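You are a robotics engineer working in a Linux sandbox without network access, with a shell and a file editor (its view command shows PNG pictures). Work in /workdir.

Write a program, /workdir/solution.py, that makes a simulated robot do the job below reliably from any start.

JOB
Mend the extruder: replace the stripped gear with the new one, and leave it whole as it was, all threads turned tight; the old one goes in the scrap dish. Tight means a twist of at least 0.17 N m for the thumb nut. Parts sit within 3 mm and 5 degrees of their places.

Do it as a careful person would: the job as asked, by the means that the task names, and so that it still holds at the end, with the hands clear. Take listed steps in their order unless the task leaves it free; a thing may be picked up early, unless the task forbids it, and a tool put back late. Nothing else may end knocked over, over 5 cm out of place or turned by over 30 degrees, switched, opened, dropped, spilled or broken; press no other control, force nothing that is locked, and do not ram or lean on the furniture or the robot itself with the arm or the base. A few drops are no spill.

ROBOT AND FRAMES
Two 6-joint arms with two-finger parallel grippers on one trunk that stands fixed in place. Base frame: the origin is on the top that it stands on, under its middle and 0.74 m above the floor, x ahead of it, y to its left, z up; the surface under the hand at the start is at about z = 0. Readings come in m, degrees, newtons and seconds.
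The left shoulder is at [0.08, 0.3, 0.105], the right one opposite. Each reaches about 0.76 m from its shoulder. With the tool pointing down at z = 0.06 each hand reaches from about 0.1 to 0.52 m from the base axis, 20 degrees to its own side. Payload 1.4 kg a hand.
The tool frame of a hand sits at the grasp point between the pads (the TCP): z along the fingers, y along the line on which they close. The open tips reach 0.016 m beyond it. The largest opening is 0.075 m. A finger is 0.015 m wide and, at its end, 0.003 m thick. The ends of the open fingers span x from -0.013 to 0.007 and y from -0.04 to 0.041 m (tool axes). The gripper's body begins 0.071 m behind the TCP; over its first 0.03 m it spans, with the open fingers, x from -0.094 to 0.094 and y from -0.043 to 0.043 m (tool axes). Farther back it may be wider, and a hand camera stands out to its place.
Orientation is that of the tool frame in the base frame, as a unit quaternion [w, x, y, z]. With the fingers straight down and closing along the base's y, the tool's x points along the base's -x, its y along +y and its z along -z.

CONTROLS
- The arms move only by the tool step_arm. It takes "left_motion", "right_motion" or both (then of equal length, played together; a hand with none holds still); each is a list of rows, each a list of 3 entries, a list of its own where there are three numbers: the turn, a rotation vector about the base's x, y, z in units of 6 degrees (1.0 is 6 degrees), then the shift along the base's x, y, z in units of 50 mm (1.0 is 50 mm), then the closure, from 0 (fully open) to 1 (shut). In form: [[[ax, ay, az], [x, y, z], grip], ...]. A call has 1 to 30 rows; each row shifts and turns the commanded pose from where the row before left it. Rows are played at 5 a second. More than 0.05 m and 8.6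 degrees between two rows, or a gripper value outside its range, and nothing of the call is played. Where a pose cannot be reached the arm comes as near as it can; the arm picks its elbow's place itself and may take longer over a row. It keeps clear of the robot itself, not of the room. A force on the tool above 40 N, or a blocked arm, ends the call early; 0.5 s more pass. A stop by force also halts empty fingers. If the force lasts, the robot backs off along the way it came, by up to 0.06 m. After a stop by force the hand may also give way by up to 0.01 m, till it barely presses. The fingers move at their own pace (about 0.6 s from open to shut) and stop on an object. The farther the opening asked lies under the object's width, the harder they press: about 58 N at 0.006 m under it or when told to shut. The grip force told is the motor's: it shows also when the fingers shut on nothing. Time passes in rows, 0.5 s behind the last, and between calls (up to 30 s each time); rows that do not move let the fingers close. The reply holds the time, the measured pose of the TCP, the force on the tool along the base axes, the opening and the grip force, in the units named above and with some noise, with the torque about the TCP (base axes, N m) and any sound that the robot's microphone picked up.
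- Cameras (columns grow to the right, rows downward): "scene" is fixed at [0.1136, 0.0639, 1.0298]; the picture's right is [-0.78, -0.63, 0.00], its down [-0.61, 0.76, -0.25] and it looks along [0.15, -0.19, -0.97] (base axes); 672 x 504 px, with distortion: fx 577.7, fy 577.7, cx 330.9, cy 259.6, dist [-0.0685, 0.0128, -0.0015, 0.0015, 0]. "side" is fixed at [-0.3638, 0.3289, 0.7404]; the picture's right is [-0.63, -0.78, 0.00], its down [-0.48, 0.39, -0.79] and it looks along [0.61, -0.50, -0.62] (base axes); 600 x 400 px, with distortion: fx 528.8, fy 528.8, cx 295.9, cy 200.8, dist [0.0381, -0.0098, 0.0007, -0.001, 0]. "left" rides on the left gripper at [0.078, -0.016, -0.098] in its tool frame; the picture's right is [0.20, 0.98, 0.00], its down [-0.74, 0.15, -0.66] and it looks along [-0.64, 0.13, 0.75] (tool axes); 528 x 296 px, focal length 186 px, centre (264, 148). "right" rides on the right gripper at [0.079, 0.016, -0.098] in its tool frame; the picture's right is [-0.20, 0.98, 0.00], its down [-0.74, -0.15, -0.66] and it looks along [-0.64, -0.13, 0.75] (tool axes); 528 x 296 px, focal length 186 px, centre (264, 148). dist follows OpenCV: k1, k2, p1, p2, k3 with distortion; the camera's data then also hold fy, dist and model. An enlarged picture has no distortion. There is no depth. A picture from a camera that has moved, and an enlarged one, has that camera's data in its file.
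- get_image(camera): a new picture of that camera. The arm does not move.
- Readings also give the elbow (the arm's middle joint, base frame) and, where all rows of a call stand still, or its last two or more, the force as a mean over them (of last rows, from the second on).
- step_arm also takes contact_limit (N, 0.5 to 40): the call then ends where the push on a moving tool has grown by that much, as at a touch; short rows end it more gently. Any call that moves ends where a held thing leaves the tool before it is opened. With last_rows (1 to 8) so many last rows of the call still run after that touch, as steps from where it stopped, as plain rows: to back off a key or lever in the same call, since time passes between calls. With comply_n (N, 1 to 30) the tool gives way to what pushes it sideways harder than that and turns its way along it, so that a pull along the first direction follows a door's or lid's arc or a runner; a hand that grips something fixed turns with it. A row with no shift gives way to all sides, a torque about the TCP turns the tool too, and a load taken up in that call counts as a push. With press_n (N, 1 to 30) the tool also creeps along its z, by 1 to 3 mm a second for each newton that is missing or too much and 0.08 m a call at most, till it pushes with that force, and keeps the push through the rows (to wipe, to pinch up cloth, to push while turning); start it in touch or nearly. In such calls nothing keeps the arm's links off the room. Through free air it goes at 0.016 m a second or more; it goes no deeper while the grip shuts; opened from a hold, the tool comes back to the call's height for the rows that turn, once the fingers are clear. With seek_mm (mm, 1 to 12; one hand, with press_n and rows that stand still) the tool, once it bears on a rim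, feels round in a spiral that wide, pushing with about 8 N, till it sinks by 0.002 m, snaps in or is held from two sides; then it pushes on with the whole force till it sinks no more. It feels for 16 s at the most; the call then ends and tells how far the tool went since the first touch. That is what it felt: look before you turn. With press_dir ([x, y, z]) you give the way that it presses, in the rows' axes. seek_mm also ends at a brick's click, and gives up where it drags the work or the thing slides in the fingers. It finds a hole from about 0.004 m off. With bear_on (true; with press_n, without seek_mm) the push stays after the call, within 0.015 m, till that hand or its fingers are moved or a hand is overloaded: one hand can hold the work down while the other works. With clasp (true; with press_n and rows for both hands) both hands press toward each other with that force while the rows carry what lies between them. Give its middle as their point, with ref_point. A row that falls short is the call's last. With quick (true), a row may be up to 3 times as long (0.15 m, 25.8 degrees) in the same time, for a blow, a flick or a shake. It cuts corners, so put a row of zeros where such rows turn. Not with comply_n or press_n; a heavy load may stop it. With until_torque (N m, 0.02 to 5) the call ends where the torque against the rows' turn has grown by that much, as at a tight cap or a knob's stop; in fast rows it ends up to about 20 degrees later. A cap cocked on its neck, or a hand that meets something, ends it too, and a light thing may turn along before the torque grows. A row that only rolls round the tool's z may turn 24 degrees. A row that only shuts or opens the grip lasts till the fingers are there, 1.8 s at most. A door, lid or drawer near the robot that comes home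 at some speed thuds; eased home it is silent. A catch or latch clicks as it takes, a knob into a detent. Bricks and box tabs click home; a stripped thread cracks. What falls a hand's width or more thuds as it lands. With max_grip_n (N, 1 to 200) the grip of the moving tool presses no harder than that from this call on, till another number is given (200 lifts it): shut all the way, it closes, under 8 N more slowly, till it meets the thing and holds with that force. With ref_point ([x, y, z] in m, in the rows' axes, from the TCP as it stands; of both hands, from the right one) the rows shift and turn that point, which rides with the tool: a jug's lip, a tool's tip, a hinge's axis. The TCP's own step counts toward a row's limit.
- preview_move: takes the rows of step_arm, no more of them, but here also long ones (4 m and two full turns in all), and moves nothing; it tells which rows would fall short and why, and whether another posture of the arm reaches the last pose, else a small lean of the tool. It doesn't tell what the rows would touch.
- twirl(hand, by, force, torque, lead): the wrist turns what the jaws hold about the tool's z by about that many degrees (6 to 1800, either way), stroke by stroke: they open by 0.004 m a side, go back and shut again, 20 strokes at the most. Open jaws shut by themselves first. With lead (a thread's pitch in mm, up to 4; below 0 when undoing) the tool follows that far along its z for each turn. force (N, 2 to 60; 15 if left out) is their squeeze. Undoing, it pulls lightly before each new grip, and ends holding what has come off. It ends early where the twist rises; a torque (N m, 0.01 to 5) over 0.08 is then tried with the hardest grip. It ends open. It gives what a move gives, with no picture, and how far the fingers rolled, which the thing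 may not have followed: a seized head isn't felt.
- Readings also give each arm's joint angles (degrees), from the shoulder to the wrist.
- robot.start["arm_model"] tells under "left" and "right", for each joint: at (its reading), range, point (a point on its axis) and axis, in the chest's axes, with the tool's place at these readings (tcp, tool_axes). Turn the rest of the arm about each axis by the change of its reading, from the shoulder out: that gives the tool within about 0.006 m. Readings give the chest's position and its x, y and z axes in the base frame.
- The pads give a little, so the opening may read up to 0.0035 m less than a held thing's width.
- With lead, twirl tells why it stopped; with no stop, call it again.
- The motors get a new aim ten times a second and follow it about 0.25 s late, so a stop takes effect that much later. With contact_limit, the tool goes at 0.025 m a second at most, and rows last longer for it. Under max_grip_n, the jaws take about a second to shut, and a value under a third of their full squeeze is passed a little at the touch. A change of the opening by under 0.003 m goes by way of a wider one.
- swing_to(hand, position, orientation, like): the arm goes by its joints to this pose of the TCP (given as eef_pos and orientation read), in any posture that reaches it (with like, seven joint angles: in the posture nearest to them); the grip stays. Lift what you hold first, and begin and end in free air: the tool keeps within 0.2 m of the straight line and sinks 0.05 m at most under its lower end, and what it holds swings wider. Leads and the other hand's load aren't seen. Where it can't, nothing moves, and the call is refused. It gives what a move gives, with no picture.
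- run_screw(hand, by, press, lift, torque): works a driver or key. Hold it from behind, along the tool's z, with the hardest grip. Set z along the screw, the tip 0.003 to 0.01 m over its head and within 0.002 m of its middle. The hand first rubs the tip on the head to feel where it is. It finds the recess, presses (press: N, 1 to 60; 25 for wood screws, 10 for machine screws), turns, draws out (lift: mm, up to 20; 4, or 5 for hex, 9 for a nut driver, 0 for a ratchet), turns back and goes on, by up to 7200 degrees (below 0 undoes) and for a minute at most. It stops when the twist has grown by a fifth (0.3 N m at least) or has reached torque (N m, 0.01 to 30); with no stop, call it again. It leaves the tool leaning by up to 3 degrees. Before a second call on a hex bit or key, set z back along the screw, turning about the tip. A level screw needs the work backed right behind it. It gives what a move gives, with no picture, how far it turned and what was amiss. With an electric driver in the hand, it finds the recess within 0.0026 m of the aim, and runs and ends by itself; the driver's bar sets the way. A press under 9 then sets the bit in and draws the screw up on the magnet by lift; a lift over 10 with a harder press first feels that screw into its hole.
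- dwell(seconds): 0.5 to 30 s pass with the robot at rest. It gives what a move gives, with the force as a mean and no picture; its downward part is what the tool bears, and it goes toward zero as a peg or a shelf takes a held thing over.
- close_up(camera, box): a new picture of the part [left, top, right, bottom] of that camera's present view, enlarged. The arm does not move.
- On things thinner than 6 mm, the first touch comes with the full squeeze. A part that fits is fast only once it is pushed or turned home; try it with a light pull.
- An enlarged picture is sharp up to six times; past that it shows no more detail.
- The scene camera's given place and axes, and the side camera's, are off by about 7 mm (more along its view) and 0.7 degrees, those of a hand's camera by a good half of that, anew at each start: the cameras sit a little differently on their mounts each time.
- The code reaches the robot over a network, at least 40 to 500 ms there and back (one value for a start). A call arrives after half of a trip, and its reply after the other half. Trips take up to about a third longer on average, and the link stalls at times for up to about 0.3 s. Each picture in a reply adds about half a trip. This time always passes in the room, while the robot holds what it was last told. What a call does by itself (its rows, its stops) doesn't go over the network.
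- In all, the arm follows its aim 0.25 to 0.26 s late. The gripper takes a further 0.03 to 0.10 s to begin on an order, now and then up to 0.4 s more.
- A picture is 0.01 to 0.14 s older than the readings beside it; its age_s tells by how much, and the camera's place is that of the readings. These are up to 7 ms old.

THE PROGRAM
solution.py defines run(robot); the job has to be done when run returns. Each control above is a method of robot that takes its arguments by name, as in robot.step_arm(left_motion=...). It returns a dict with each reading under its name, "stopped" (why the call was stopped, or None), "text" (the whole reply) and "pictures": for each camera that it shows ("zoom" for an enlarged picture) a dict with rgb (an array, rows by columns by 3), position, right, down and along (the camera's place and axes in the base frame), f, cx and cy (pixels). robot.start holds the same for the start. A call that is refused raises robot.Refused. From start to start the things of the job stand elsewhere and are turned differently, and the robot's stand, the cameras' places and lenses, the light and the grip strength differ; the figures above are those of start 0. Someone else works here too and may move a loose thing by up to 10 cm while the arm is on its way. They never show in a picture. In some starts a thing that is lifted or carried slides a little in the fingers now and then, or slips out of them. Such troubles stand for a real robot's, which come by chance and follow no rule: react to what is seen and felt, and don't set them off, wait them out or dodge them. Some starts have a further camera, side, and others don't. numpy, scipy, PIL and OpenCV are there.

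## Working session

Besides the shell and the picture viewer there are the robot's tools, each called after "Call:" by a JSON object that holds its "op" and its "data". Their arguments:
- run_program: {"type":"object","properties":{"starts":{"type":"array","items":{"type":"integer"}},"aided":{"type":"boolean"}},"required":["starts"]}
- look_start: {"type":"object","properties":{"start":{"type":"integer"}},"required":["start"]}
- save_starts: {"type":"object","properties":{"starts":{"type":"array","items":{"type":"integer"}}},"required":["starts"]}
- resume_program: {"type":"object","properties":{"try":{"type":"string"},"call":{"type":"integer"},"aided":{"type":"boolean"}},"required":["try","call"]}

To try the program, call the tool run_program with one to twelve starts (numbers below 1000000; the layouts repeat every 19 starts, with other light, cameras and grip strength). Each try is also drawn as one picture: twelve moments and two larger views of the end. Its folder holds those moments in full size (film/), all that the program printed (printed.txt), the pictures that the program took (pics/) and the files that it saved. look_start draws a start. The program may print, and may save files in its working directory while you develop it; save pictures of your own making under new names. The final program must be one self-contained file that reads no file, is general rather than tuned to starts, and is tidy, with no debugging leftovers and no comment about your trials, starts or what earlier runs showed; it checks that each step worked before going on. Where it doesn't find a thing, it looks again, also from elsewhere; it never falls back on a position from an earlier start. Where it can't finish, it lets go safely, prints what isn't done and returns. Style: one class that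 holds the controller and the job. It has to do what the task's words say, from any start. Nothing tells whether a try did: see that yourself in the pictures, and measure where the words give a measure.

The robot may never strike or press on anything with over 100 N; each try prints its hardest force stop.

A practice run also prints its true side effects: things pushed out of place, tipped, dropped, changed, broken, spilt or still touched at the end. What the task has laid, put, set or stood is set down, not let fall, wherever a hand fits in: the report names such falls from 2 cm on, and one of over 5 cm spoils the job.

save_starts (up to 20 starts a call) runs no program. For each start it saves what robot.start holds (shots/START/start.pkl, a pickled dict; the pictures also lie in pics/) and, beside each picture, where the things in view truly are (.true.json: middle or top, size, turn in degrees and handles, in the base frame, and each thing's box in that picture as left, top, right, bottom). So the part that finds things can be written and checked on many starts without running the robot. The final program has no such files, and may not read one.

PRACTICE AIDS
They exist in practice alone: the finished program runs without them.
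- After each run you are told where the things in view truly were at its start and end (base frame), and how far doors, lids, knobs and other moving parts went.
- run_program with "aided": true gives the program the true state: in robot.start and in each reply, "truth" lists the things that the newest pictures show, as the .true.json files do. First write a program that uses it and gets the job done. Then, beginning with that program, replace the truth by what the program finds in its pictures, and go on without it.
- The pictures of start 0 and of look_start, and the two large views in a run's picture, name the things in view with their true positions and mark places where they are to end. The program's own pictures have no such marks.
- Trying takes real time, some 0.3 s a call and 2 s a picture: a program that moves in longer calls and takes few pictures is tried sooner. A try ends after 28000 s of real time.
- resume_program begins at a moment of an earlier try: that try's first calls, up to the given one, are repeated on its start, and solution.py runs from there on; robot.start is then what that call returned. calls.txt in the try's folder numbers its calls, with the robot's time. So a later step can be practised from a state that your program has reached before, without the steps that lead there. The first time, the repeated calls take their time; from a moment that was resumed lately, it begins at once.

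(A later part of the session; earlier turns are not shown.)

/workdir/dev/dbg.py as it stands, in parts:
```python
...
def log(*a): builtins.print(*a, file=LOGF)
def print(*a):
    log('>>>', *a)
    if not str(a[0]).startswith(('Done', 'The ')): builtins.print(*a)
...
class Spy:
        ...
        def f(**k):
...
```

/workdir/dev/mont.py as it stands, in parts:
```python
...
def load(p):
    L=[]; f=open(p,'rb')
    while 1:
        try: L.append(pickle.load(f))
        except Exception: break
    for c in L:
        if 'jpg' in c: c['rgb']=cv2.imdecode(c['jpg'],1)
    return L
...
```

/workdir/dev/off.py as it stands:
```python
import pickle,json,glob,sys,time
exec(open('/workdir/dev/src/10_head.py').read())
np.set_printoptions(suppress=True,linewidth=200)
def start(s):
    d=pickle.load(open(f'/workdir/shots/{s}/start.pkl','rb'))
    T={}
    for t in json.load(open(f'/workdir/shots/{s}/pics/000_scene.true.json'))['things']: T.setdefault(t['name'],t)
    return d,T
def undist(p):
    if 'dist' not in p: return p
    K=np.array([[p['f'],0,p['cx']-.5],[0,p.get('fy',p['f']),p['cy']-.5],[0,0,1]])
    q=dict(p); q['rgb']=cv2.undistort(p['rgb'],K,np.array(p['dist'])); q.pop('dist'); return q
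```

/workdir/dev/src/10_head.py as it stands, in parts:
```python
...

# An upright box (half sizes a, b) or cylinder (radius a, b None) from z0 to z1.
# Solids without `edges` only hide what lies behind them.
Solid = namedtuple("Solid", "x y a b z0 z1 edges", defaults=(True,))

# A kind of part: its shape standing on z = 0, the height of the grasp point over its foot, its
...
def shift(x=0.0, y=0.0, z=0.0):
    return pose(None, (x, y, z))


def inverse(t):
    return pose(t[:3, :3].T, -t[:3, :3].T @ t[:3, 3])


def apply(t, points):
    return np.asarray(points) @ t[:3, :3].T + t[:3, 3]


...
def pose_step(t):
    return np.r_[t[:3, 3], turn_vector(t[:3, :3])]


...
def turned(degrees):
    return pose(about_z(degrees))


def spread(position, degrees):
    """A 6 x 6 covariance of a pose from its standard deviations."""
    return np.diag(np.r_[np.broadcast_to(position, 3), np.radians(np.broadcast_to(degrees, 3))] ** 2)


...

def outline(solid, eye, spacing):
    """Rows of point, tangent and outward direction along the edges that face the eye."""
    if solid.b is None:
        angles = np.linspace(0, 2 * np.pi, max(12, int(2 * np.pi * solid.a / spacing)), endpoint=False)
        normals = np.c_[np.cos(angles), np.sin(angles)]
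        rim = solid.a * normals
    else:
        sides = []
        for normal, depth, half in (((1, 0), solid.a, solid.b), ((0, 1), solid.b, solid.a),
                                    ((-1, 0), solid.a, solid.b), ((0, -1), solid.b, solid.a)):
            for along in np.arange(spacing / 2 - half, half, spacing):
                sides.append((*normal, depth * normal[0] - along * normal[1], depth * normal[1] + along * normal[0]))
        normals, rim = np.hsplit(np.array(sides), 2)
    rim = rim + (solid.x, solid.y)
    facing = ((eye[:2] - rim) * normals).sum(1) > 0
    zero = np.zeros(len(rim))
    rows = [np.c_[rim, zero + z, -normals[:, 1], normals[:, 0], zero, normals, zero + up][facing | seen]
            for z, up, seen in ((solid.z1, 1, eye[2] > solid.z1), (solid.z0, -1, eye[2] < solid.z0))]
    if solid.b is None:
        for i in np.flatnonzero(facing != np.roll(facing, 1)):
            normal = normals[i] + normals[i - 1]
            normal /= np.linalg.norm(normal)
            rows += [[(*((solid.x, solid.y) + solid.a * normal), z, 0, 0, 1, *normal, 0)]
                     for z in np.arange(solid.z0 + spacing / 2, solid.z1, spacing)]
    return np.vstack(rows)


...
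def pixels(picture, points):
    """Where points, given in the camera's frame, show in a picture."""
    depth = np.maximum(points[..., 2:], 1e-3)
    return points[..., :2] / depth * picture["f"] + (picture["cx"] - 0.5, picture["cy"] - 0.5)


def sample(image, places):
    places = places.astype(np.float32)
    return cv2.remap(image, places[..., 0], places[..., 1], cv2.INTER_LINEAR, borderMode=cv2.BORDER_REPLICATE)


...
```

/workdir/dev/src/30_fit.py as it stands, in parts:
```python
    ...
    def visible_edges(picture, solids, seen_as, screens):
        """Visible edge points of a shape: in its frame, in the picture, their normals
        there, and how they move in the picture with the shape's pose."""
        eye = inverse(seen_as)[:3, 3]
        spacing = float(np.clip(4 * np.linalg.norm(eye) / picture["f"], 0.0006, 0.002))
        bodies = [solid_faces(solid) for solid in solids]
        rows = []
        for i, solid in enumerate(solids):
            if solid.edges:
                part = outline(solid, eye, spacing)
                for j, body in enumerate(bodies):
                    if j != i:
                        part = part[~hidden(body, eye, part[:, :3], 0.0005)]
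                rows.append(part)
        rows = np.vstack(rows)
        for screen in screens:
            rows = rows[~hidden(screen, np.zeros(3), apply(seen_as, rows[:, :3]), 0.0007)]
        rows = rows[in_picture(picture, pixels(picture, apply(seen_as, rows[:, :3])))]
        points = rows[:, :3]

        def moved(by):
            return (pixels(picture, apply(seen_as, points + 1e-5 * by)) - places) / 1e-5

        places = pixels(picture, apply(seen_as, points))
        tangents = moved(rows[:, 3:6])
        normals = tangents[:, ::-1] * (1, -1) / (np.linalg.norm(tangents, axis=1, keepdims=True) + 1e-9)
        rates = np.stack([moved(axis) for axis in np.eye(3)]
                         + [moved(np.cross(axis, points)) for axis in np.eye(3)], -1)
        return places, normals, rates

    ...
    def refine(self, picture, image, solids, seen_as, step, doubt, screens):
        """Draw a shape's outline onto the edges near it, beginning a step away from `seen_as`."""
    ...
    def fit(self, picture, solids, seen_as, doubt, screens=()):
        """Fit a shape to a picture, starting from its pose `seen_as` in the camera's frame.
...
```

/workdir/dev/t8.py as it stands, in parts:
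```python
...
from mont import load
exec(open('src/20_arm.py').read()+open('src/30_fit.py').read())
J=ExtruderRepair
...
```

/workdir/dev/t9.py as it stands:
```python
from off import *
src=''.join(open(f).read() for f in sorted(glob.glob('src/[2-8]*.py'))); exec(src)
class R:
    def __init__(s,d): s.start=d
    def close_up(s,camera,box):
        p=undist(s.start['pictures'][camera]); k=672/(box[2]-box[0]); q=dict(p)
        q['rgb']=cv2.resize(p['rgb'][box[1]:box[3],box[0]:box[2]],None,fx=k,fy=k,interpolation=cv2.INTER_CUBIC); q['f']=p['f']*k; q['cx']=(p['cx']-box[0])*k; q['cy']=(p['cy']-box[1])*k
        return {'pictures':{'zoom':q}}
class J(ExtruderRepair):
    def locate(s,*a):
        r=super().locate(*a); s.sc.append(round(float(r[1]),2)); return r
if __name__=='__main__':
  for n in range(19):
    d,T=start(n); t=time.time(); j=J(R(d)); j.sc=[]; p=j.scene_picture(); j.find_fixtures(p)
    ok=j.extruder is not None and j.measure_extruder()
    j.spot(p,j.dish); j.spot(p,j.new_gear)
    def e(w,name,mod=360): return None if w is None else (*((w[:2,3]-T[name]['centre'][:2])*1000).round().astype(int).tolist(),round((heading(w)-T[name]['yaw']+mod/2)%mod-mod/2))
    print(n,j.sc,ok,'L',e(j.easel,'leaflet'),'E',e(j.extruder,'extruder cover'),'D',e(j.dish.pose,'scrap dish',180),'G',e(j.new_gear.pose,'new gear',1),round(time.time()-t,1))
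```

```bash
cd /workdir/runs/017_start2; awk '/put_on new/{c=1} c' log.txt | grep -e 'held_height ->' -e '>>>' -e 'sight_mounted ->' -e 'lower ->' -e 'line_up' -e 'tighten' | tr -s ' ' | cut -c1-100; grep -A16 'tighten left second' log.txt | tr -s ' ' | cut -c1-110
```

```text
#270 563s line_up left new gear [226.6 117.5 83. ]
#292 591s lower -> True
#295 592s held_height -> 0.0194 raised 0.0
#297 597s line_up left new gear [226.6 117.5 83. ]
#335 646s lower -> True
#338 648s held_height -> -0.0011 raised 0.0
#343 654s sight_mounted -> True raised -0.0
>>> Done: put on the new gear.
#366 701s line_up left cover [226.4 132.5 111. ]
#389 730s lower -> True
#392 732s held_height -> 0.0007 raised 0.0
#397 738s sight_mounted -> True raised 0.6
>>> Done: put on the cover.
#413 766s line_up left first thumb nut [226. 188.5 107. ]
#427 782s lower -> True
#430 784s held_height -> 0.005 raised 0.0
#435 789s sight_mounted -> True raised 4.5
#445 822s sight_mounted -> True raised 3.1
#455 854s sight_mounted -> True raised 1.6
#465 886s sight_mounted -> True raised 0.2
#469 895s sight_mounted -> True raised -0.1
#469 895s tighten left first thumb nut 56.1567 -113.8433
>>> The first thumb nut is tight, at 0.45 N m on the wrist.
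#478 907s tighten -> True raised -0.1
#483 912s sight_mounted -> True raised 0.1
>>> Done: put on the first thumb nut.
#497 938s line_up left second thumb nut [226.9 76.5 107. ]
#509 952s lower -> True
#512 953s held_height -> 0.0052 raised 0.0
#517 959s sight_mounted -> True raised 4.9
#527 992s sight_mounted -> True raised 3.6
#537 1024s sight_mounted -> True raised 1.9
#547 1056s sight_mounted -> True raised 0.4
#551 1065s sight_mounted -> True raised 0.2
#551 1065s tighten left second thumb nut 36.7765 -133.2235
>>> The second thumb nut is tight, at 0.45 N m on the wrist.
#560 1077s tighten -> True raised 0.2
#565 1082s sight_mounted -> True raised 0.3
>>> Done: put on the second thumb nut.
#581 1108s line_up left feed knob [226.4 141.5 111. ]
#610 1144s lower -> True
#613 1146s held_height -> 0.0002 raised 0.0
#616 1151s lower -> True
#621 1156s sight_mounted -> True raised 1.2
>>> Done: put on the feed knob.
>>> Done: draw the hands clear.
#551 1065s tighten left second thumb nut 36.7765 -133.2235
#552 1068s . l0 [227.2 76.1 110. ] y37 t0.2 F [1.43, -2.24, 2.03] Tz -0.07 w 0.0236 58 
#553 1069s . l2 [226.3 75.2 109.9] y30 t0.3 F [-3.91, 0.66, -0.23] Tz 0.32 w 0.0236 58 
#554 1070s . l0 [226.3 75.2 109.9] y29 t0.2 F [-2.42, 0.58, 0.53] Tz 0.21 w 0.0236 58 
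#555 1072s . l1 [226.2 75.3 109.9] y25 t0.4 F [-3.2, 0.18, 0.08] Tz 0.36 w 0.0236 58 
#556 1073s . l0 [226.3 75.3 109.9] y25 t0.4 F [-2.64, -0.55, 0.17] Tz 0.33 w 0.0236 58 
#557 1074s . l1 [226.2 75.2 110. ] y21 t0.6 F [-3.38, 0.3, -0.11] Tz 0.41 w 0.0236 58 
#558 1075s . l0 [226.2 75.2 110. ] y20 t0.6 F [-2.52, -0.1, 0.2] Tz 0.34 w 0.0236 58 
#559 1076s . l1 [226.2 75.3 109.9] y16 t0.8 F [-2.34, 1.23, -0.36] Tz 0.49 w 0.0236 58 
#560 1077s . l0 [226.3 75.3 109.9] y15 t0.8 F [-1.72, 0.09, -0.15] Tz 0.4 w 0.0236 58 
>>> The second thumb nut is tight, at 0.45 N m on the wrist.
#560 1077s tighten -> True raised 0.2
#561 1079s . l1 [226.7 75.7 110.1] y16 t0.9 F [2.79, -2.92, 2.65] Tz -0.07 w 0.0236 58 
#562 1080s . l0 [226.5 75.9 110. ] y16 t0.9 F [0.29, -0.47, 0.25] Tz 0.01 w 0.0386 0 
#563 1082s . l3 [228.8 74.4 128.7] y16 t1.1 F [-0.36, 0.04, -1.15] Tz -0.04 w 0.0386 0 
#563 1082s sight_mounted left second thumb nut
#564 1082s fit[143] n19 sh0.97 e764 [ 0.3 -0.2 -0.1] [-0.1 -0.1 0.1] 0.5s
```

```bash
cd /workdir/runs/017_start2; awk '/^#297 .*line_up/{c=1} /^#32[3-9].*lower left/{c=0} c' log.txt | head -60 | tr -s ' ' | sed "s/{'yaw': //; s/'tilt': /t/; s/}//; s/ Tz.*//" | cut -c1-100; cd ../017_start16; echo; awk '/^#40[0-9] .*lead_on/{c=1} /lower left/{c=0} c' log.txt | head -44 | tr -s ' ' | sed "s/{'yaw': //; s/'tilt': /t/; s/}//; s/ Tz.*//" | cut -c1-100
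```

```text
#297 597s line_up left new gear [226.6 117.5 83. ]
#298 597s fit[73] n2 sh0.65 e275 [ 0.1 0. -0.1] [ 0. -0.1 0. ] 0.4s
#298 597s held [ 0.2 -0. 27. ] axis [-2.5 0.3] at [224.1 119.9 86.8]
#299 597s fit[74] n14 sh0.76 e418 [-0.6 -0.2 -0.3] [-0.1 0.1 0. ] 0.7s
 TRUE new gear [233. 118. 97.] 11.0, t2
#300 600s . l1 [224.4 120.3 112.5] y-90 t2.7 F [-0.07, 0.18, 0.43]
 TRUE new gear [233. 117. 95.] 11.0, t2
#301 601s . l1 [225.5 119.4 110.7] y-90 t2.6 F [-0.66, 0.99, -0.14]
 TRUE new gear [234. 116. 94.] 11.0, t2
#302 603s . l1 [225.8 119.3 109.9] y-90 t2.4 F [-1.6, 1.32, -1.12]
 TRUE new gear [235. 115. 93.] 11.0, t2
#303 604s . l1 [226.5 118.2 109. ] y-90 t2.4 F [-1.59, 1.11, -0.96]
 TRUE new gear [235. 115. 94.] 11.0, t2
#304 606s . l1 [227.3 117.9 109.6] y-90 t2.6 F [-0.95, 0.85, -1.05]
 TRUE new gear [235. 114. 94.] 11.0, t2
#305 607s . l1 [227. 117.5 109.7] y-90 t2.6 F [0.17, -0.02, -0.28]
#306 608s . l1 [226.8 117.1 109.9] y-90 t2.6 F [0.33, -0.01, -0.9]
#307 608s fit[75] n2 sh0.64 e275 [-0. 0. -0.] [0. 0.1 0. ] 0.4s
#307 608s held [ 0.2 -0. 27.1] axis [-2.6 0.3] at [227. 116. 82.6]
#308 608s fit[76] n14 sh0.74 e321 [ 0.2 0.1 -0.5] [ 0. 0. -0.] 0.7s
#309 612s . l1 [227.1 117.7 110.2] y-90 t2.6 F [-1.28, 0.74, -0.86]
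#310 613s . l1 [227. 118. 110.1] y-90 t2.6 F [0.36, -0.93, 0.02]
#311 614s . l1 [227. 118.1 110.1] y-90 t2.6 F [0.39, -1.12, 0.22]
#312 616s . l1 [226.7 118. 110.3] y-90 t2.6 F [1.23, -1.5, -0.18]
 TRUE new gear [234. 116. 94.] 11.0, t2
#313 617s . l1 [225.9 119.5 110.1] y-90 t2.5 F [1.07, -1.02, -0.27]
#314 618s . l1 [225.9 119.5 110.1] y-90 t2.5 F [0.15, -0.59, -0.41]
 TRUE new gear [233. 117. 94.] 11.0, t2
#315 620s . l1 [224.9 120.3 110. ] y-90 t2.6 F [1.05, -1.93, 0.42]
#316 620s fit[77] n2 sh0.62 e276 [-0. -0. 0.] [ 0. -0. 0.] 0.4s
#316 620s held [ 0.2 -0.1 27. ] axis [-2.6 0.3] at [225.3 119.1 82.8]
#317 620s fit[78] n14 sh0.72 e412 [-0.7 0.6 -0.1] [0. 0.1 0.2] 0.6s
#318 623s . l1 [224.7 119.5 110.4] y-90 t2.7 F [-0.73, 0.62, -1.06]
 TRUE new gear [234. 116. 95.] 11.0, t3
#319 624s . l1 [225.7 119.1 110.3] y-90 t2.7 F [-1.3, 1.13, -1.04]
 TRUE new gear [235. 115. 94.] 11.0, t3
#320 626s . l1 [226.7 118.5 110.1] y-90 t2.7 F [-1.53, 0.91, -0.84]
#320 626s lower left 0.034
#321 627s . l1 [226.6 118.1 109.2] y-90 t2.8 F [0.23, -0.23, 0.58]
 TRUE new gear [235. 115. 91.] 11.0, t2
#322 628s . l1 [227. 118.1 106.6] y-90 t2.7 F [0.06, -0.39, 0.56]
 TRUE new gear [236. 115. 89.] 11.0, t3
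#323 630s . l1 [227.2 117.9 104.8] y-90 t2.7 F [-0.39, -0.26, 0.54]
 TRUE new gear [235. 115. 87.] 11.0, t2
#324 631s . l1 [227.1 118.3 102.5] y-90 t2.7 F [-0.01, -0.89, 0.4]
 TRUE new gear [235. 115. 86.] 11.0, t3
#325 633s . l1 [227.1 118.3 101.3] y-89 t2.7 F [-0.79, 0.06, 0.26]
 TRUE new gear [235. 115. 84.] 11.0, t3
#326 634s . l1 [227.2 118.3 99.7] y-89 t2.7 F [-0.33, -0.14, 0.85]
 TRUE new gear [235. 115. 83.] 11.0, t3
#327 635s . l1 [226.9 118.3 98.1] y-89 t2.7 F [-0.21, -0.14, 0.74]
 TRUE new gear [235. 115. 80.] 11.0, t3
#328 637s . l1 [226.9 118.3 94.9] y-89 t2.8 F [0.21, -0.4, 0.68]
 TRUE new gear [235. 115. 78.] 11.0, t3
#329 638s . l1 [226.8 118.1 93.2] y-89 t2.7 F [-0.63, -0.02, 0.73]
 TRUE new gear [235. 115. 76.] 11.0, t3
#330 640s . l1 [226.7 117.9 91.3] y-90 t2.7 F [-0.68, -0.31, 0.54]
 TRUE new gear [235. 115. 74.] 11.0, t3
#331 641s . l1 [226.5 117.7 89.2] y-90 t2.7 F [-0.61, 0.1, 0.97]
 TRUE new gear [235. 115. 72.] 11.0, t3
```

```bash
cd /workdir/runs/017_start2; grep -E '^ *(309|31[0-9]|320)\b' calls.txt | cut -c1-260; ls; cd ../017_start16; awk '/lead_on left first/{c++} c==1' log.txt | awk '/lower left/{exit} 1' | tail -32 | tr -s ' ' | sed "s/{'yaw': //; s/'tilt': /t/; s/}//; s/ Tz.*//" | cut -c1-100
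```

```text
309 611.5 s step_arm
310 613.0 s step_arm
311 614.3 s step_arm
312 615.7 s step_arm
313 617.1 s step_arm
314 618.5 s step_arm
315 619.8 s step_arm
316 620.1 s close_up
317 620.9 s close_up
318 623.0 s step_arm
319 624.4 s step_arm
320 625.7 s step_arm
calls.txt
ck_0.pkl
ck_111.pkl
ck_170.pkl
ck_201.pkl
ck_23.pkl
ck_254.pkl
ck_343.pkl
ck_397.pkl
ck_48.pkl
ck_483.pkl
ck_565.pkl
ck_621.pkl
film
film.png
log.pkl
log.txt
pics
printed.txt
solution.py
#410 650s go_round left [195.3 185.5 134. ]
 TRUE thumb nut [186. 182. 122.] -63.0, t0
#411 657s . l26 [195.1 181.7 135.4] y-80 t0.7 F [0.87, -1.01, 0.26]
#412 657s fit[91] n1 sh0.99 e139 [ 0. 0. -0.] [0. 0.1 0. ] 0.1s
#412 657s held [-0.1 -0. 19. ] axis [-0. -0.2] at [196. 181.8 116.6]
#413 657s fit[92] n17 sh0.70 e492 [ 0.9 -0.3 0.8] [-0.1 -0.3 -0.1] 0.5s
 TRUE thumb nut [183. 187. 117.] -64.0, t0
#414 659s . l1 [193.1 187.3 129.9] y-80 t0.7 F [0.65, -1.69, 0.51]
 TRUE thumb nut [184. 186. 117.] -64.0, t0
#415 660s . l1 [194.1 186.2 129.1] y-80 t0.6 F [-0.14, -0.43, 0.43]
 TRUE thumb nut [185. 187. 116.] -64.0, t0
#416 661s . l1 [195.2 186.9 128.6] y-80 t0.8 F [-0.91, 0.77, -1.35]
 TRUE thumb nut [187. 186. 116.] -64.0, t0
#417 663s . l1 [196.1 185.2 128.9] y-81 t0.3 F [0.9, -0.2, -0.7]
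#417 663s line_up left first thumb nut [195.3 185.4 107. ]
#418 663s fit[93] n1 sh0.98 e139 [ 0. 0. -0.] [ 0. -0. 0.] 0.1s
#418 663s held [-0.1 0. 19. ] axis [-0. -0.2] at [196.8 185.4 110.1]
#419 663s fit[94] n17 sh0.69 e453 [0.6 0.7 0.5] [ 0. -0.2 0.1] 0.6s
 TRUE thumb nut [186. 186. 115.] -64.0, t0
#420 665s . l1 [195.1 185. 127.5] y-81 t0.2 F [1.2, -0.62, 0.45]
 TRUE thumb nut [186. 186. 114.] -64.0, t0
#421 666s . l1 [195.5 185.3 126.1] y-81 t0.1 F [0.36, -0.64, 0.39]
#422 666s fit[95] n1 sh0.99 e139 [-0.1 -0. 0.1] [0. 0. 0.] 0.1s
#422 666s held [-0.1 0. 19. ] axis [-0.1 -0.2] at [196.2 185.7 107.1]
#423 666s fit[96] n17 sh0.73 e449 [-0.3 0.3 0.1] [-0. -0. 0.1] 0.7s
 TRUE thumb nut [186. 186. 113.] -64.0, t0
#424 668s . l1 [194.7 185. 125.5] y-81 t0.2 F [0.58, -0.82, 0.14]
#425 669s . l1 [194.8 185.2 125.5] y-81 t0.2 F [0.97, -0.8, 0.5]
#426 671s . l1 [195. 185.6 125.7] y-81 t0.2 F [0.16, -0.21, -0.85]
#427 671s fit[97] n1 sh0.99 e139 [-0. 0. 0.] [0. 0. 0.] 0.1s
#427 671s held [-0.1 0. 19. ] axis [-0.1 -0.2] at [195.9 186. 106.9]
#428 671s fit[98] n17 sh0.75 e448 [-0.1 0.2 0.2] [-0. -0.1 0.1] 0.7s
```

```bash
cd /workdir/dev; python3 - <<'E'
from off import *
from mont import *
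d,T=start(0)
for k in ('new gear','stripped gear','thumb nut','feed knob','extruder cover'): print(k,{a:b for a,b in T[k].items() if a not in('box','name')})
L=load('/workdir/runs/017_start7/log.pkl'); K=load('/workdir/runs/017_start16/log.pkl')
def crop(c,k=3.0):
    e=c['edges']; m=(e.min(0)+e.max(0))/2; x0=int(np.clip(m[0]-150,0,228)); im=c['rgb'][:,x0:x0+300,::-1]
    return cv2.resize(im,None,fx=k,fy=k,interpolation=cv2.INTER_CUBIC)
cv2.imwrite('/tmp/a.png',np.hstack([crop(L[51]),crop(K[190])]))
E
for n in 2 5 16; do grep -m1 'locate\[0\]' ../runs/017_start$n/log.txt; grep -m1 'TRUE leaflet' ../runs/017_start$n/log.txt; done
```

```text
new gear {'centre': [0.113, -0.08, 0.01], 'size': [0.036, 0.036, 0.02], 'yaw': -165.0, 'tilt': 0, 'foot_top_z': [0.0, 0.02]}
stripped gear {'centre': [0.235, 0.015, 0.069], 'size': [0.036, 0.036, 0.02], 'yaw': -90.0, 'tilt': 0, 'foot_top_z': [0.059, 0.079]}
thumb nut {'centre': [0.235, 0.086, 0.099], 'size': [0.025, 0.025, 0.014], 'yaw': -90.0, 'tilt': 0, 'foot_top_z': [0.092, 0.106]}
feed knob {'centre': [0.235, 0.039, 0.103], 'size': [0.025, 0.025, 0.018], 'yaw': -90.0, 'tilt': 0, 'foot_top_z': [0.094, 0.112]}
extruder cover {'centre': [0.235, 0.03, 0.087], 'size': [0.136, 0.044, 0.01], 'yaw': -90.0, 'tilt': 0, 'foot_top_z': [0.082, 0.092]}
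#3 5s   locate[0] 0.58 (array([317. , 136.7]), -15)
      TRUE leaflet [423. 226. 133.] {'yaw': -105.0, 'tilt': 0}
#3 4s   locate[0] 0.73 (array([409.3, 133. ]), -96)
      TRUE leaflet [404. 119. 133.] {'yaw': -96.0, 'tilt': 0}
#3 4s   locate[0] 0.91 (array([514.2, 134.5]), -74)
      TRUE leaflet [503. 137. 133.] {'yaw': -74.0, 'tilt': 0}
```

View /tmp/a.png

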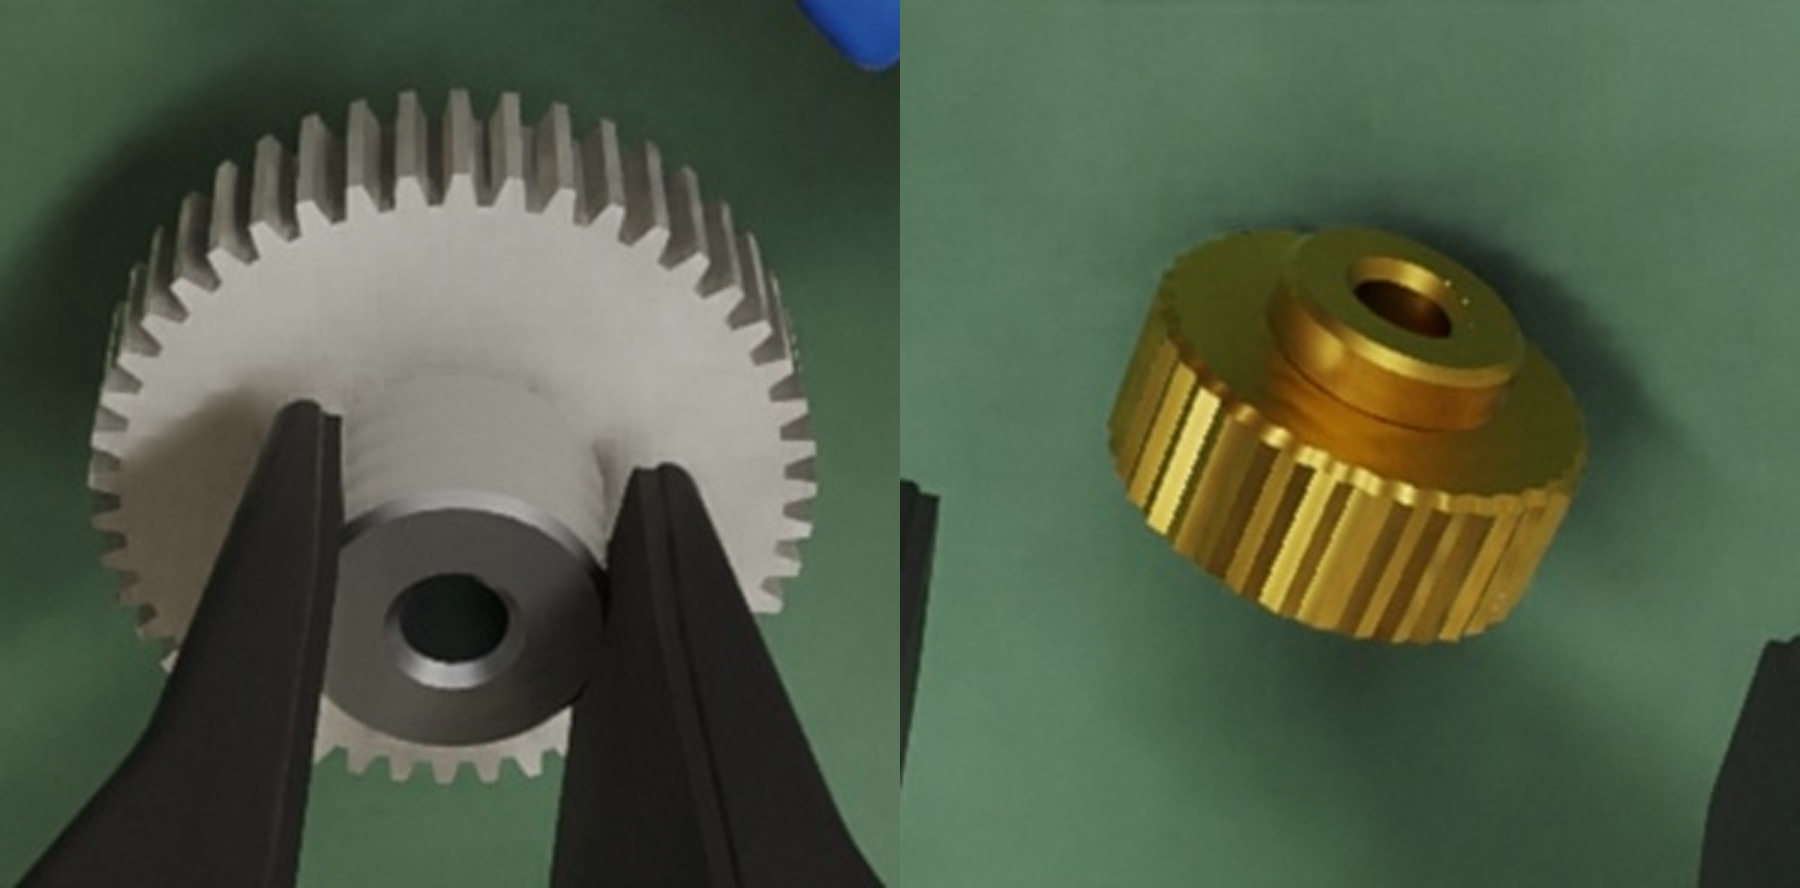

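```bash
cd /workdir/dev; cat > t11.py <<'E'
from off import *
from mont import *
for run,i in (('017_start7',50),('017_start7',51),('017_start2',49),('017_start11',60)):
    c=load(f'/workdir/runs/{run}/log.pkl')[i]
    th=np.linspace(0,2*np.pi,1440,endpoint=False); rs=np.arange(0.015,0.020,0.00005)
    P=np.stack(np.broadcast_arrays(rs[:,None]*np.cos(th),rs[:,None]*np.sin(th),0.0085),-1)
    im=sample(c['rgb'].astype(np.float32),pixels(c,apply(c['fitted'],P)))
    F=np.abs(np.fft.rfft(im.mean(2)[35:60].mean(0)))[30:60]; print(run,i,np.argsort(-F)[:3]+30)
E
python3 t11.py; grep -A6 'sight_mounted left new gear' ../runs/017_start{2,16}/log.txt | grep fit | cut -c1-120
```

```text
017_start7 50 [45 44 43]
017_start7 51 [44 45 43]
017_start2 49 [46 50 45]
017_start11 60 [45 46 50]
../runs/017_start2/log.txt-#342 654s     fit[81] n16 sh0.73 e414 [-0.1 -0.3 -0.1] [-0.   0.  -0.1] 0.7s
../runs/017_start2/log.txt-#343 654s     fit[82] n2 sh0.63 e301 [ 0.5 -0.1 -0. ] [ 0.9 -1.7 -0. ] 0.4s
../runs/017_start16/log.txt-#339 558s     fit[69] n16 sh0.77 e439 [-0.  -0.5 -0.1] [-0.   0.1 -0.2] 0.8s
../runs/017_start16/log.txt-#340 558s     fit[70] n2 sh0.66 e309 [ 0.8  0.1 -0.1] [-0.3 -0.2  0. ] 0.5s
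```

```bash
cd /workdir/dev; python3 - <<'E'
p='src/10_head.py'; s=open(p).read()
s=s.replace('''# An upright box (half sizes a, b) or cylinder (radius a, b None) from z0 to z1.
# Solids without `edges` only hide what lies behind them.
Solid = namedtuple("Solid", "x y a b z0 z1 edges", defaults=(True,))
''','''# An upright box (half sizes a, b) or cylinder (radius a, b None) from z0 to z1, perhaps with teeth.
# Solids without `edges` only hide what lies behind them.
Solid = namedtuple("Solid", "x y a b z0 z1 edges teeth", defaults=(True, 0))
TOOTH_DEPTH = 0.0018
''')
s=s.replace('''def outline(solid, eye, spacing):
    """Rows of point, tangent and outward direction along the edges that face the eye."""
    if solid.b is None:
''','''def tooth_outline(solid, eye):
    """Rows of point and tangent on the tips, flanks and roots of a wheel's teeth."""
    rows = []
    face, back = (solid.z1, solid.z0) if eye[2] > solid.z1 else (solid.z0, solid.z1)
    for phase, depth, z, slant in ((0, 0, face, 0), (0.5, 1, face, 0), (0.25, 0.5, face, -3), (-0.25, 0.5, face, 3),
                                   (0, 0, back, 0)):
        angles = (np.arange(solid.teeth) + phase) * 2 * np.pi / solid.teeth
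        outward = np.c_[np.cos(angles), np.sin(angles), 0 * angles]
        points = (solid.a - depth * TOOTH_DEPTH) * outward + (solid.x, solid.y, z)
        facing = ((eye - points) * outward).sum(1) > 0
        tangents = (np.cross((0, 0, 1), outward) + slant * outward) / np.hypot(1, slant)
        rows.append(np.c_[points, tangents][facing | (z == face)])
    return np.vstack(rows)


def outline(solid, eye, spacing):
    """Rows of point and tangent along the edges that face the eye."""
    if solid.teeth:
        return tooth_outline(solid, eye)
    if solid.b is None:
''')
s=s.replace('''    rows = [np.c_[rim, zero + z, -normals[:, 1], normals[:, 0], zero, normals, zero + up][facing | seen]
            for z, up, seen in ((solid.z1, 1, eye[2] > solid.z1), (solid.z0, -1, eye[2] < solid.z0))]
''','''    rows = [np.c_[rim, zero + z, -normals[:, 1], normals[:, 0], zero][facing | seen]
            for z, seen in ((solid.z1, eye[2] > solid.z1), (solid.z0, eye[2] < solid.z0))]
''')
s=s.replace("z, 0, 0, 1, *normal, 0)]","z, 0, 0, 1)]")
open(p,'w').write(s)
p='src/30_fit.py'; s=open(p).read()
s=s.replace("moved(rows[:, 3:6])","moved(rows[:, 3:])")
open(p,'w').write(s)
E
cat > t12.py <<'E'
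from t9 import *
from mont import *
from scipy.optimize import minimize
j=J(R(start(0)[0]))
def gear(p,N): return [Solid(0,0,p[0]/1e3,None,0.0,p[1]/1e3,True,N),Solid(0,0,p[2]/1e3,None,p[1]/1e3,p[3]/1e3),Solid(0,0,p[4]/1e3,None,p[5]/1e3-1e-4,p[5]/1e3)]
P=[]
for run in ('017_start2','017_start7','017_start11','017_start16'):
    L=load(f'/workdir/runs/{run}/log.pkl')
    G=[c for c in L if 'fit' in c and len(c['fit'][0])==2 and c['fit'][0][0][2]>0.017 and float(c['tag'].split('sh')[1])>0.6]
    P+=G[:3]+G[-2:] if run!='017_start11' else G[:5]
p0=[18.2,8.2,7.7,19.6,2.8,19.3]
if __name__=='__main__':
  D=spread([.002,.002,.002],[1,2,4])
  for N in (44,45):
    print(N,[round(j.fit(c,gear(p0,N),c['fitted'],D,c['fit'][3]).share,2) for c in P])
E
export OMP_NUM_THREADS=1; python3 t12.py
```

```text
44 [np.float64(0.68), np.float64(0.58), np.float64(0.6), np.float64(0.71), np.float64(0.65), np.float64(0.64), np.float64(0.74), np.float64(0.68), np.float64(0.82), np.float64(0.71), np.float64(0.71), np.float64(0.74), np.float64(0.7), np.float64(0.65), np.float64(0.67), np.float64(0.73), np.float64(0.75), np.float64(0.67), np.float64(0.79), np.float64(0.71)]
45 [np.float64(0.61), np.float64(0.59), np.float64(0.58), np.float64(0.68), np.float64(0.67), np.float64(0.6), np.float64(0.69), np.float64(0.64), np.float64(0.72), np.float64(0.66), np.float64(0.69), np.float64(0.65), np.float64(0.65), np.float64(0.64), np.float64(0.65), np.float64(0.63), np.float64(0.7), np.float64(0.65), np.float64(0.76), np.float64(0.75)]
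```

```bash
cd /workdir/dev; cat > t13.py <<'E'
from t12 import *
ims=[]
for c in (P[5],P[8],P[0]):
    g=np.arange(-0.021,0.021,0.00007); Q=np.stack(np.broadcast_arrays(g[None],g[:,None],0.0085),-1)
    ims.append(np.ascontiguousarray(sample(c['rgb'],pixels(c,apply(c['fitted'],Q)))[:,:,::-1]))
    for r in (16,17,18,19): cv2.circle(ims[-1],(300,300),int(r/0.07),(255,0,255),1)
cv2.imwrite('/tmp/a.png',np.hstack(ims))
E
python3 t13.py
```

```text
(no output)
```

View /tmp/a.png

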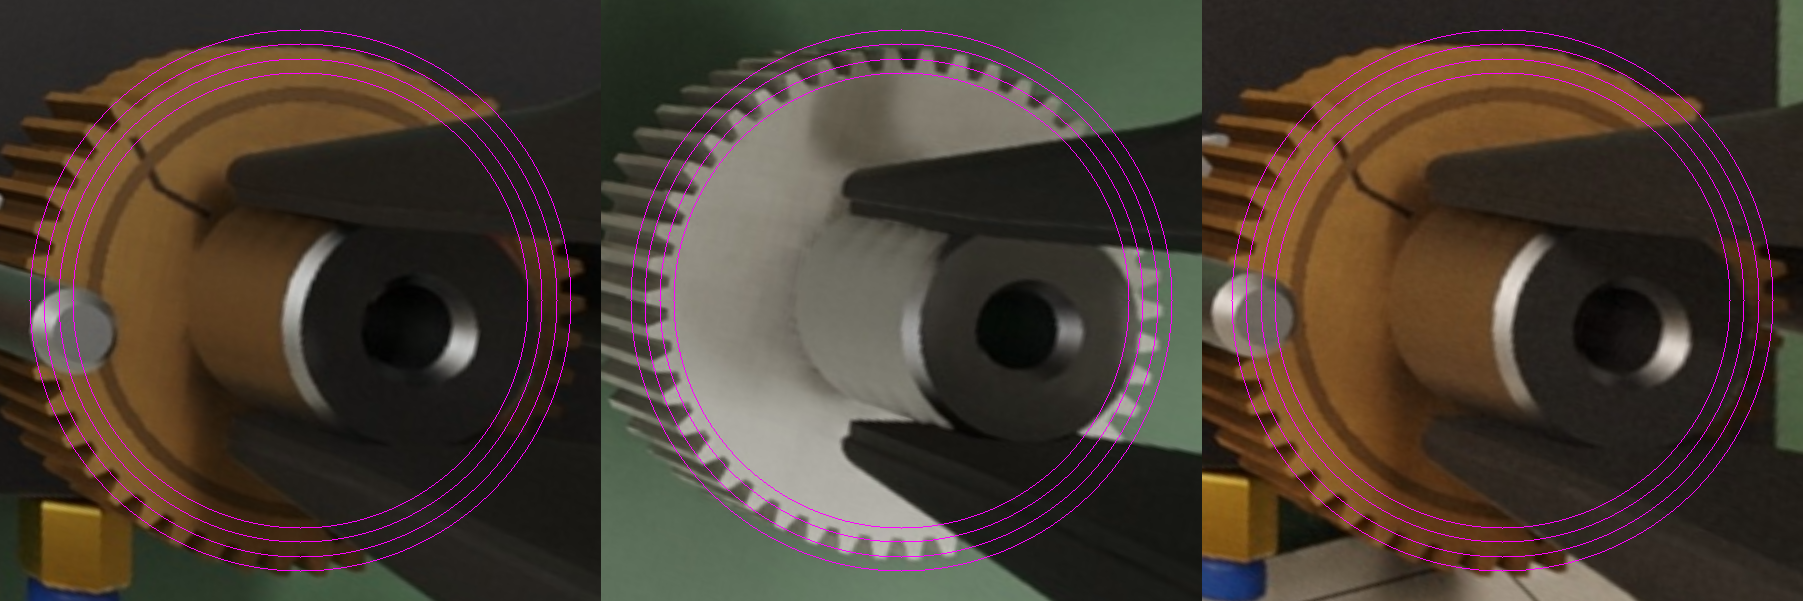

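```bash
cd /workdir/dev; cat > t14.py <<'E'
from t12 import *
import t9
D=spread([.002,.002,.002],[1.5,2.5,4])
imgs=[cv2.GaussianBlur(c['rgb'].astype(np.float32),(0,0),0.8) for c in P]
p=np.array([18.2,8.0,7.6,19.6,2.8,19.3,1.8])
def refit(p,poses,multi):
    t9.TOOTH_DEPTH=p[6]/1e3; out=[]
    for c,im,T in zip(P,imgs,poses):
        if multi: f=max((j.fit(c,gear(p,44),T@turned(a),D,c['fit'][3]) for a in (0,2.7,-2.7)),key=lambda f:f.merit)
        else: f=j.refine(c,im,gear(p,44),T,np.zeros(6),D*4,c['fit'][3])
        out.append(f)
    return out
poses=[c['fitted'] for c in P]
for it in range(3):
    F=refit(p,poses,True); poses=[f.pose for f in F]; print([round(float(f.share),2) for f in F])
    for sweep in range(2):
      for k in range(1,7):
        ds=np.array([-.4,-.2,0,.2,.4]); m=[np.mean([f.merit for f in refit(p+d*np.eye(7)[k],poses,False)]) for d in ds]
        q=np.polyfit(ds,m,2); p[k]+=np.clip(-q[1]/2/q[0],-.4,.4) if q[0]<0 else ds[np.argmax(m)]
      print(p.round(2),round(max(m),3),flush=True)
F=refit(p,poses,True); print([round(float(f.share),2) for f in F])
def dr(c,f):
    im=cv2.resize(c['rgb'][:,100:430,::-1],None,fx=2,fy=2,interpolation=cv2.INTER_CUBIC)
    for u in j.visible_edges(c,gear(p,44),f.pose,c['fit'][3])[0]: cv2.circle(im,(int((u[0]-100)*2+1),int(u[1]*2+1)),1,(255,0,255),-1)
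    return im
cv2.imwrite('/tmp/a.png',np.hstack([dr(P[i],F[i]) for i in (0,8,9)]))
E
export OMP_NUM_THREADS=1; time timeout 570 python3 t14.py
```

```text
[0.68, 0.56, 0.62, 0.71, 0.71, 0.66, 0.73, 0.69, 0.72, 0.66, 0.73, 0.71, 0.71, 0.67, 0.68, 0.7, 0.75, 0.69, 0.76, 0.74]
[18.2   8.36  7.82 19.55  2.72 19.32  2.17] 0.616
[18.2   8.3   7.76 19.52  2.71 19.32  2.26] 0.618
[0.7, 0.68, 0.67, 0.76, 0.64, 0.68, 0.76, 0.67, 0.84, 0.71, 0.73, 0.78, 0.68, 0.66, 0.69, 0.73, 0.78, 0.69, 0.8, 0.69]
[18.2   8.29  7.79 19.51  2.71 19.31  2.66] 0.622
[18.2   8.28  7.8  19.5   2.71 19.3   3.06] 0.622
[0.71, 0.68, 0.71, 0.75, 0.63, 0.69, 0.76, 0.68, 0.83, 0.69, 0.72, 0.78, 0.69, 0.64, 0.68, 0.74, 0.78, 0.67, 0.82, 0.71]
[18.2   8.26  7.81 19.51  2.71 19.28  3.24] 0.623
[18.2   8.25  7.82 19.49  2.72 19.26  3.36] 0.623
[0.72, 0.67, 0.69, 0.76, 0.6, 0.69, 0.76, 0.67, 0.85, 0.71, 0.73, 0.78, 0.69, 0.65, 0.68, 0.74, 0.79, 0.71, 0.83, 0.7]
real	2m34.892s
user	2m32.472s
sys	0m6.577s
```

View /tmp/a.png

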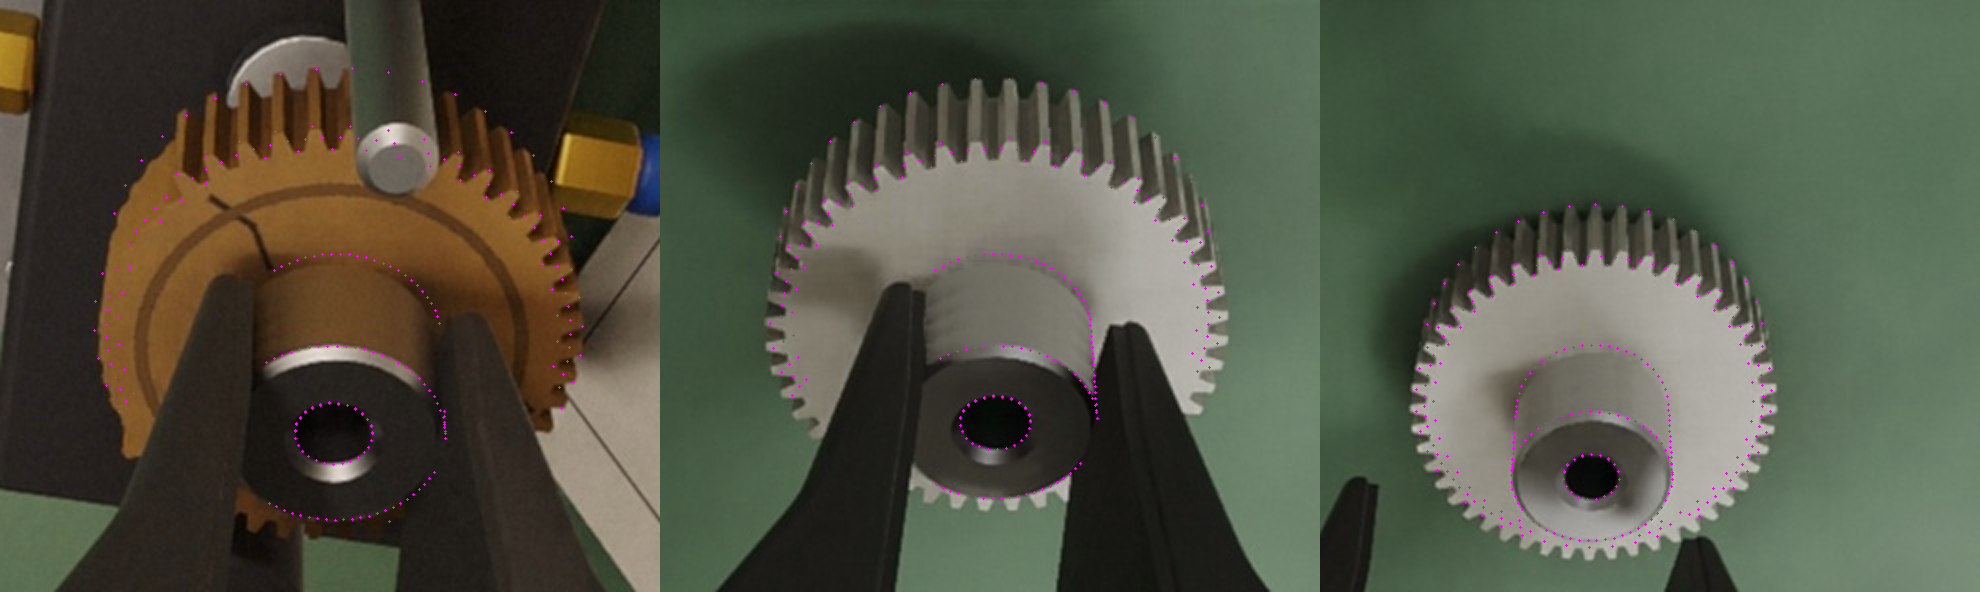

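```bash
cd /workdir/dev; cat > t15.py <<'E'
from t12 import *
import t9
W=[c for c in P if c['rgb'][100:200,200:330].mean()>95]
print(len(W))
ims=[]
for c in (P[9],P[8],P[19]):
    best=None
    for N in (44,45,46):
      S=[Solid(0,0,.0182,None,.00799,.008,True,N),Solid(0,0,.0085,None,.008,.021,False)]
      D=spread([.002,.002,.002],[1.,1.5,3])
      f=max((j.fit(c,S,c['fitted']@turned(a)@shift(x,0,z),D,c['fit'][3]) for a in (0,2,-2,4) for x,z in ((0,0),(-.002,.002),(.002,-.002))),key=lambda f:f.merit)
      print(N,round(f.share,2),round(f.merit,2),(pose_step(inverse(c['fitted'])@f.pose)*[1e3,1e3,1e3,57,57,57]).round(1))
      if best is None or f.merit>best[0].merit: best=f,S
    f,S=best
    im=cv2.resize(c['rgb'][:,100:430,::-1],None,fx=2,fy=2,interpolation=cv2.INTER_CUBIC)
    for u in j.visible_edges(c,[S[0]._replace(z0=0),Solid(0,0,.0078,None,.008,.0195),Solid(0,0,.0027,None,.0192,.0193)],f.pose,c['fit'][3])[0]: cv2.circle(im,(int((u[0]-100)*2+1),int(u[1]*2+1)),1,(255,0,255),-1)
    ims.append(im)
cv2.imwrite('/tmp/a.png',np.hstack(ims))
E
export OMP_NUM_THREADS=1; python3 t15.py
```

```text
8
44 0.65 0.61 [-3.1 -0.8  3.5  0.1  0.9 -2.3]
45 0.79 0.69 [-4.1 -1.2  5.7 -0.2  0.5  1.8]
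46 0.94 0.83 [-4.6 -1.2  7.3  0.4 -0.2 -1.6]
44 0.86 0.74 [ 2.5  0.9 -4.1 -0.   1.   1.3]
45 0.91 0.82 [ 1.7  0.5 -2.3 -0.5  0.5  4.9]
46 0.98 0.87 [ 1.2  0.5 -0.8 -0.1 -0.4  1.3]
44 0.63 0.6 [-1.9 -1.1  2.7 -0.4 -0.4  5.4]
45 0.75 0.69 [-4.5 -0.7  6.3  0.3  0.9  4. ]
46 0.96 0.83 [-5.1 -0.9  8.3  0.4 -0.3  0.1]
```

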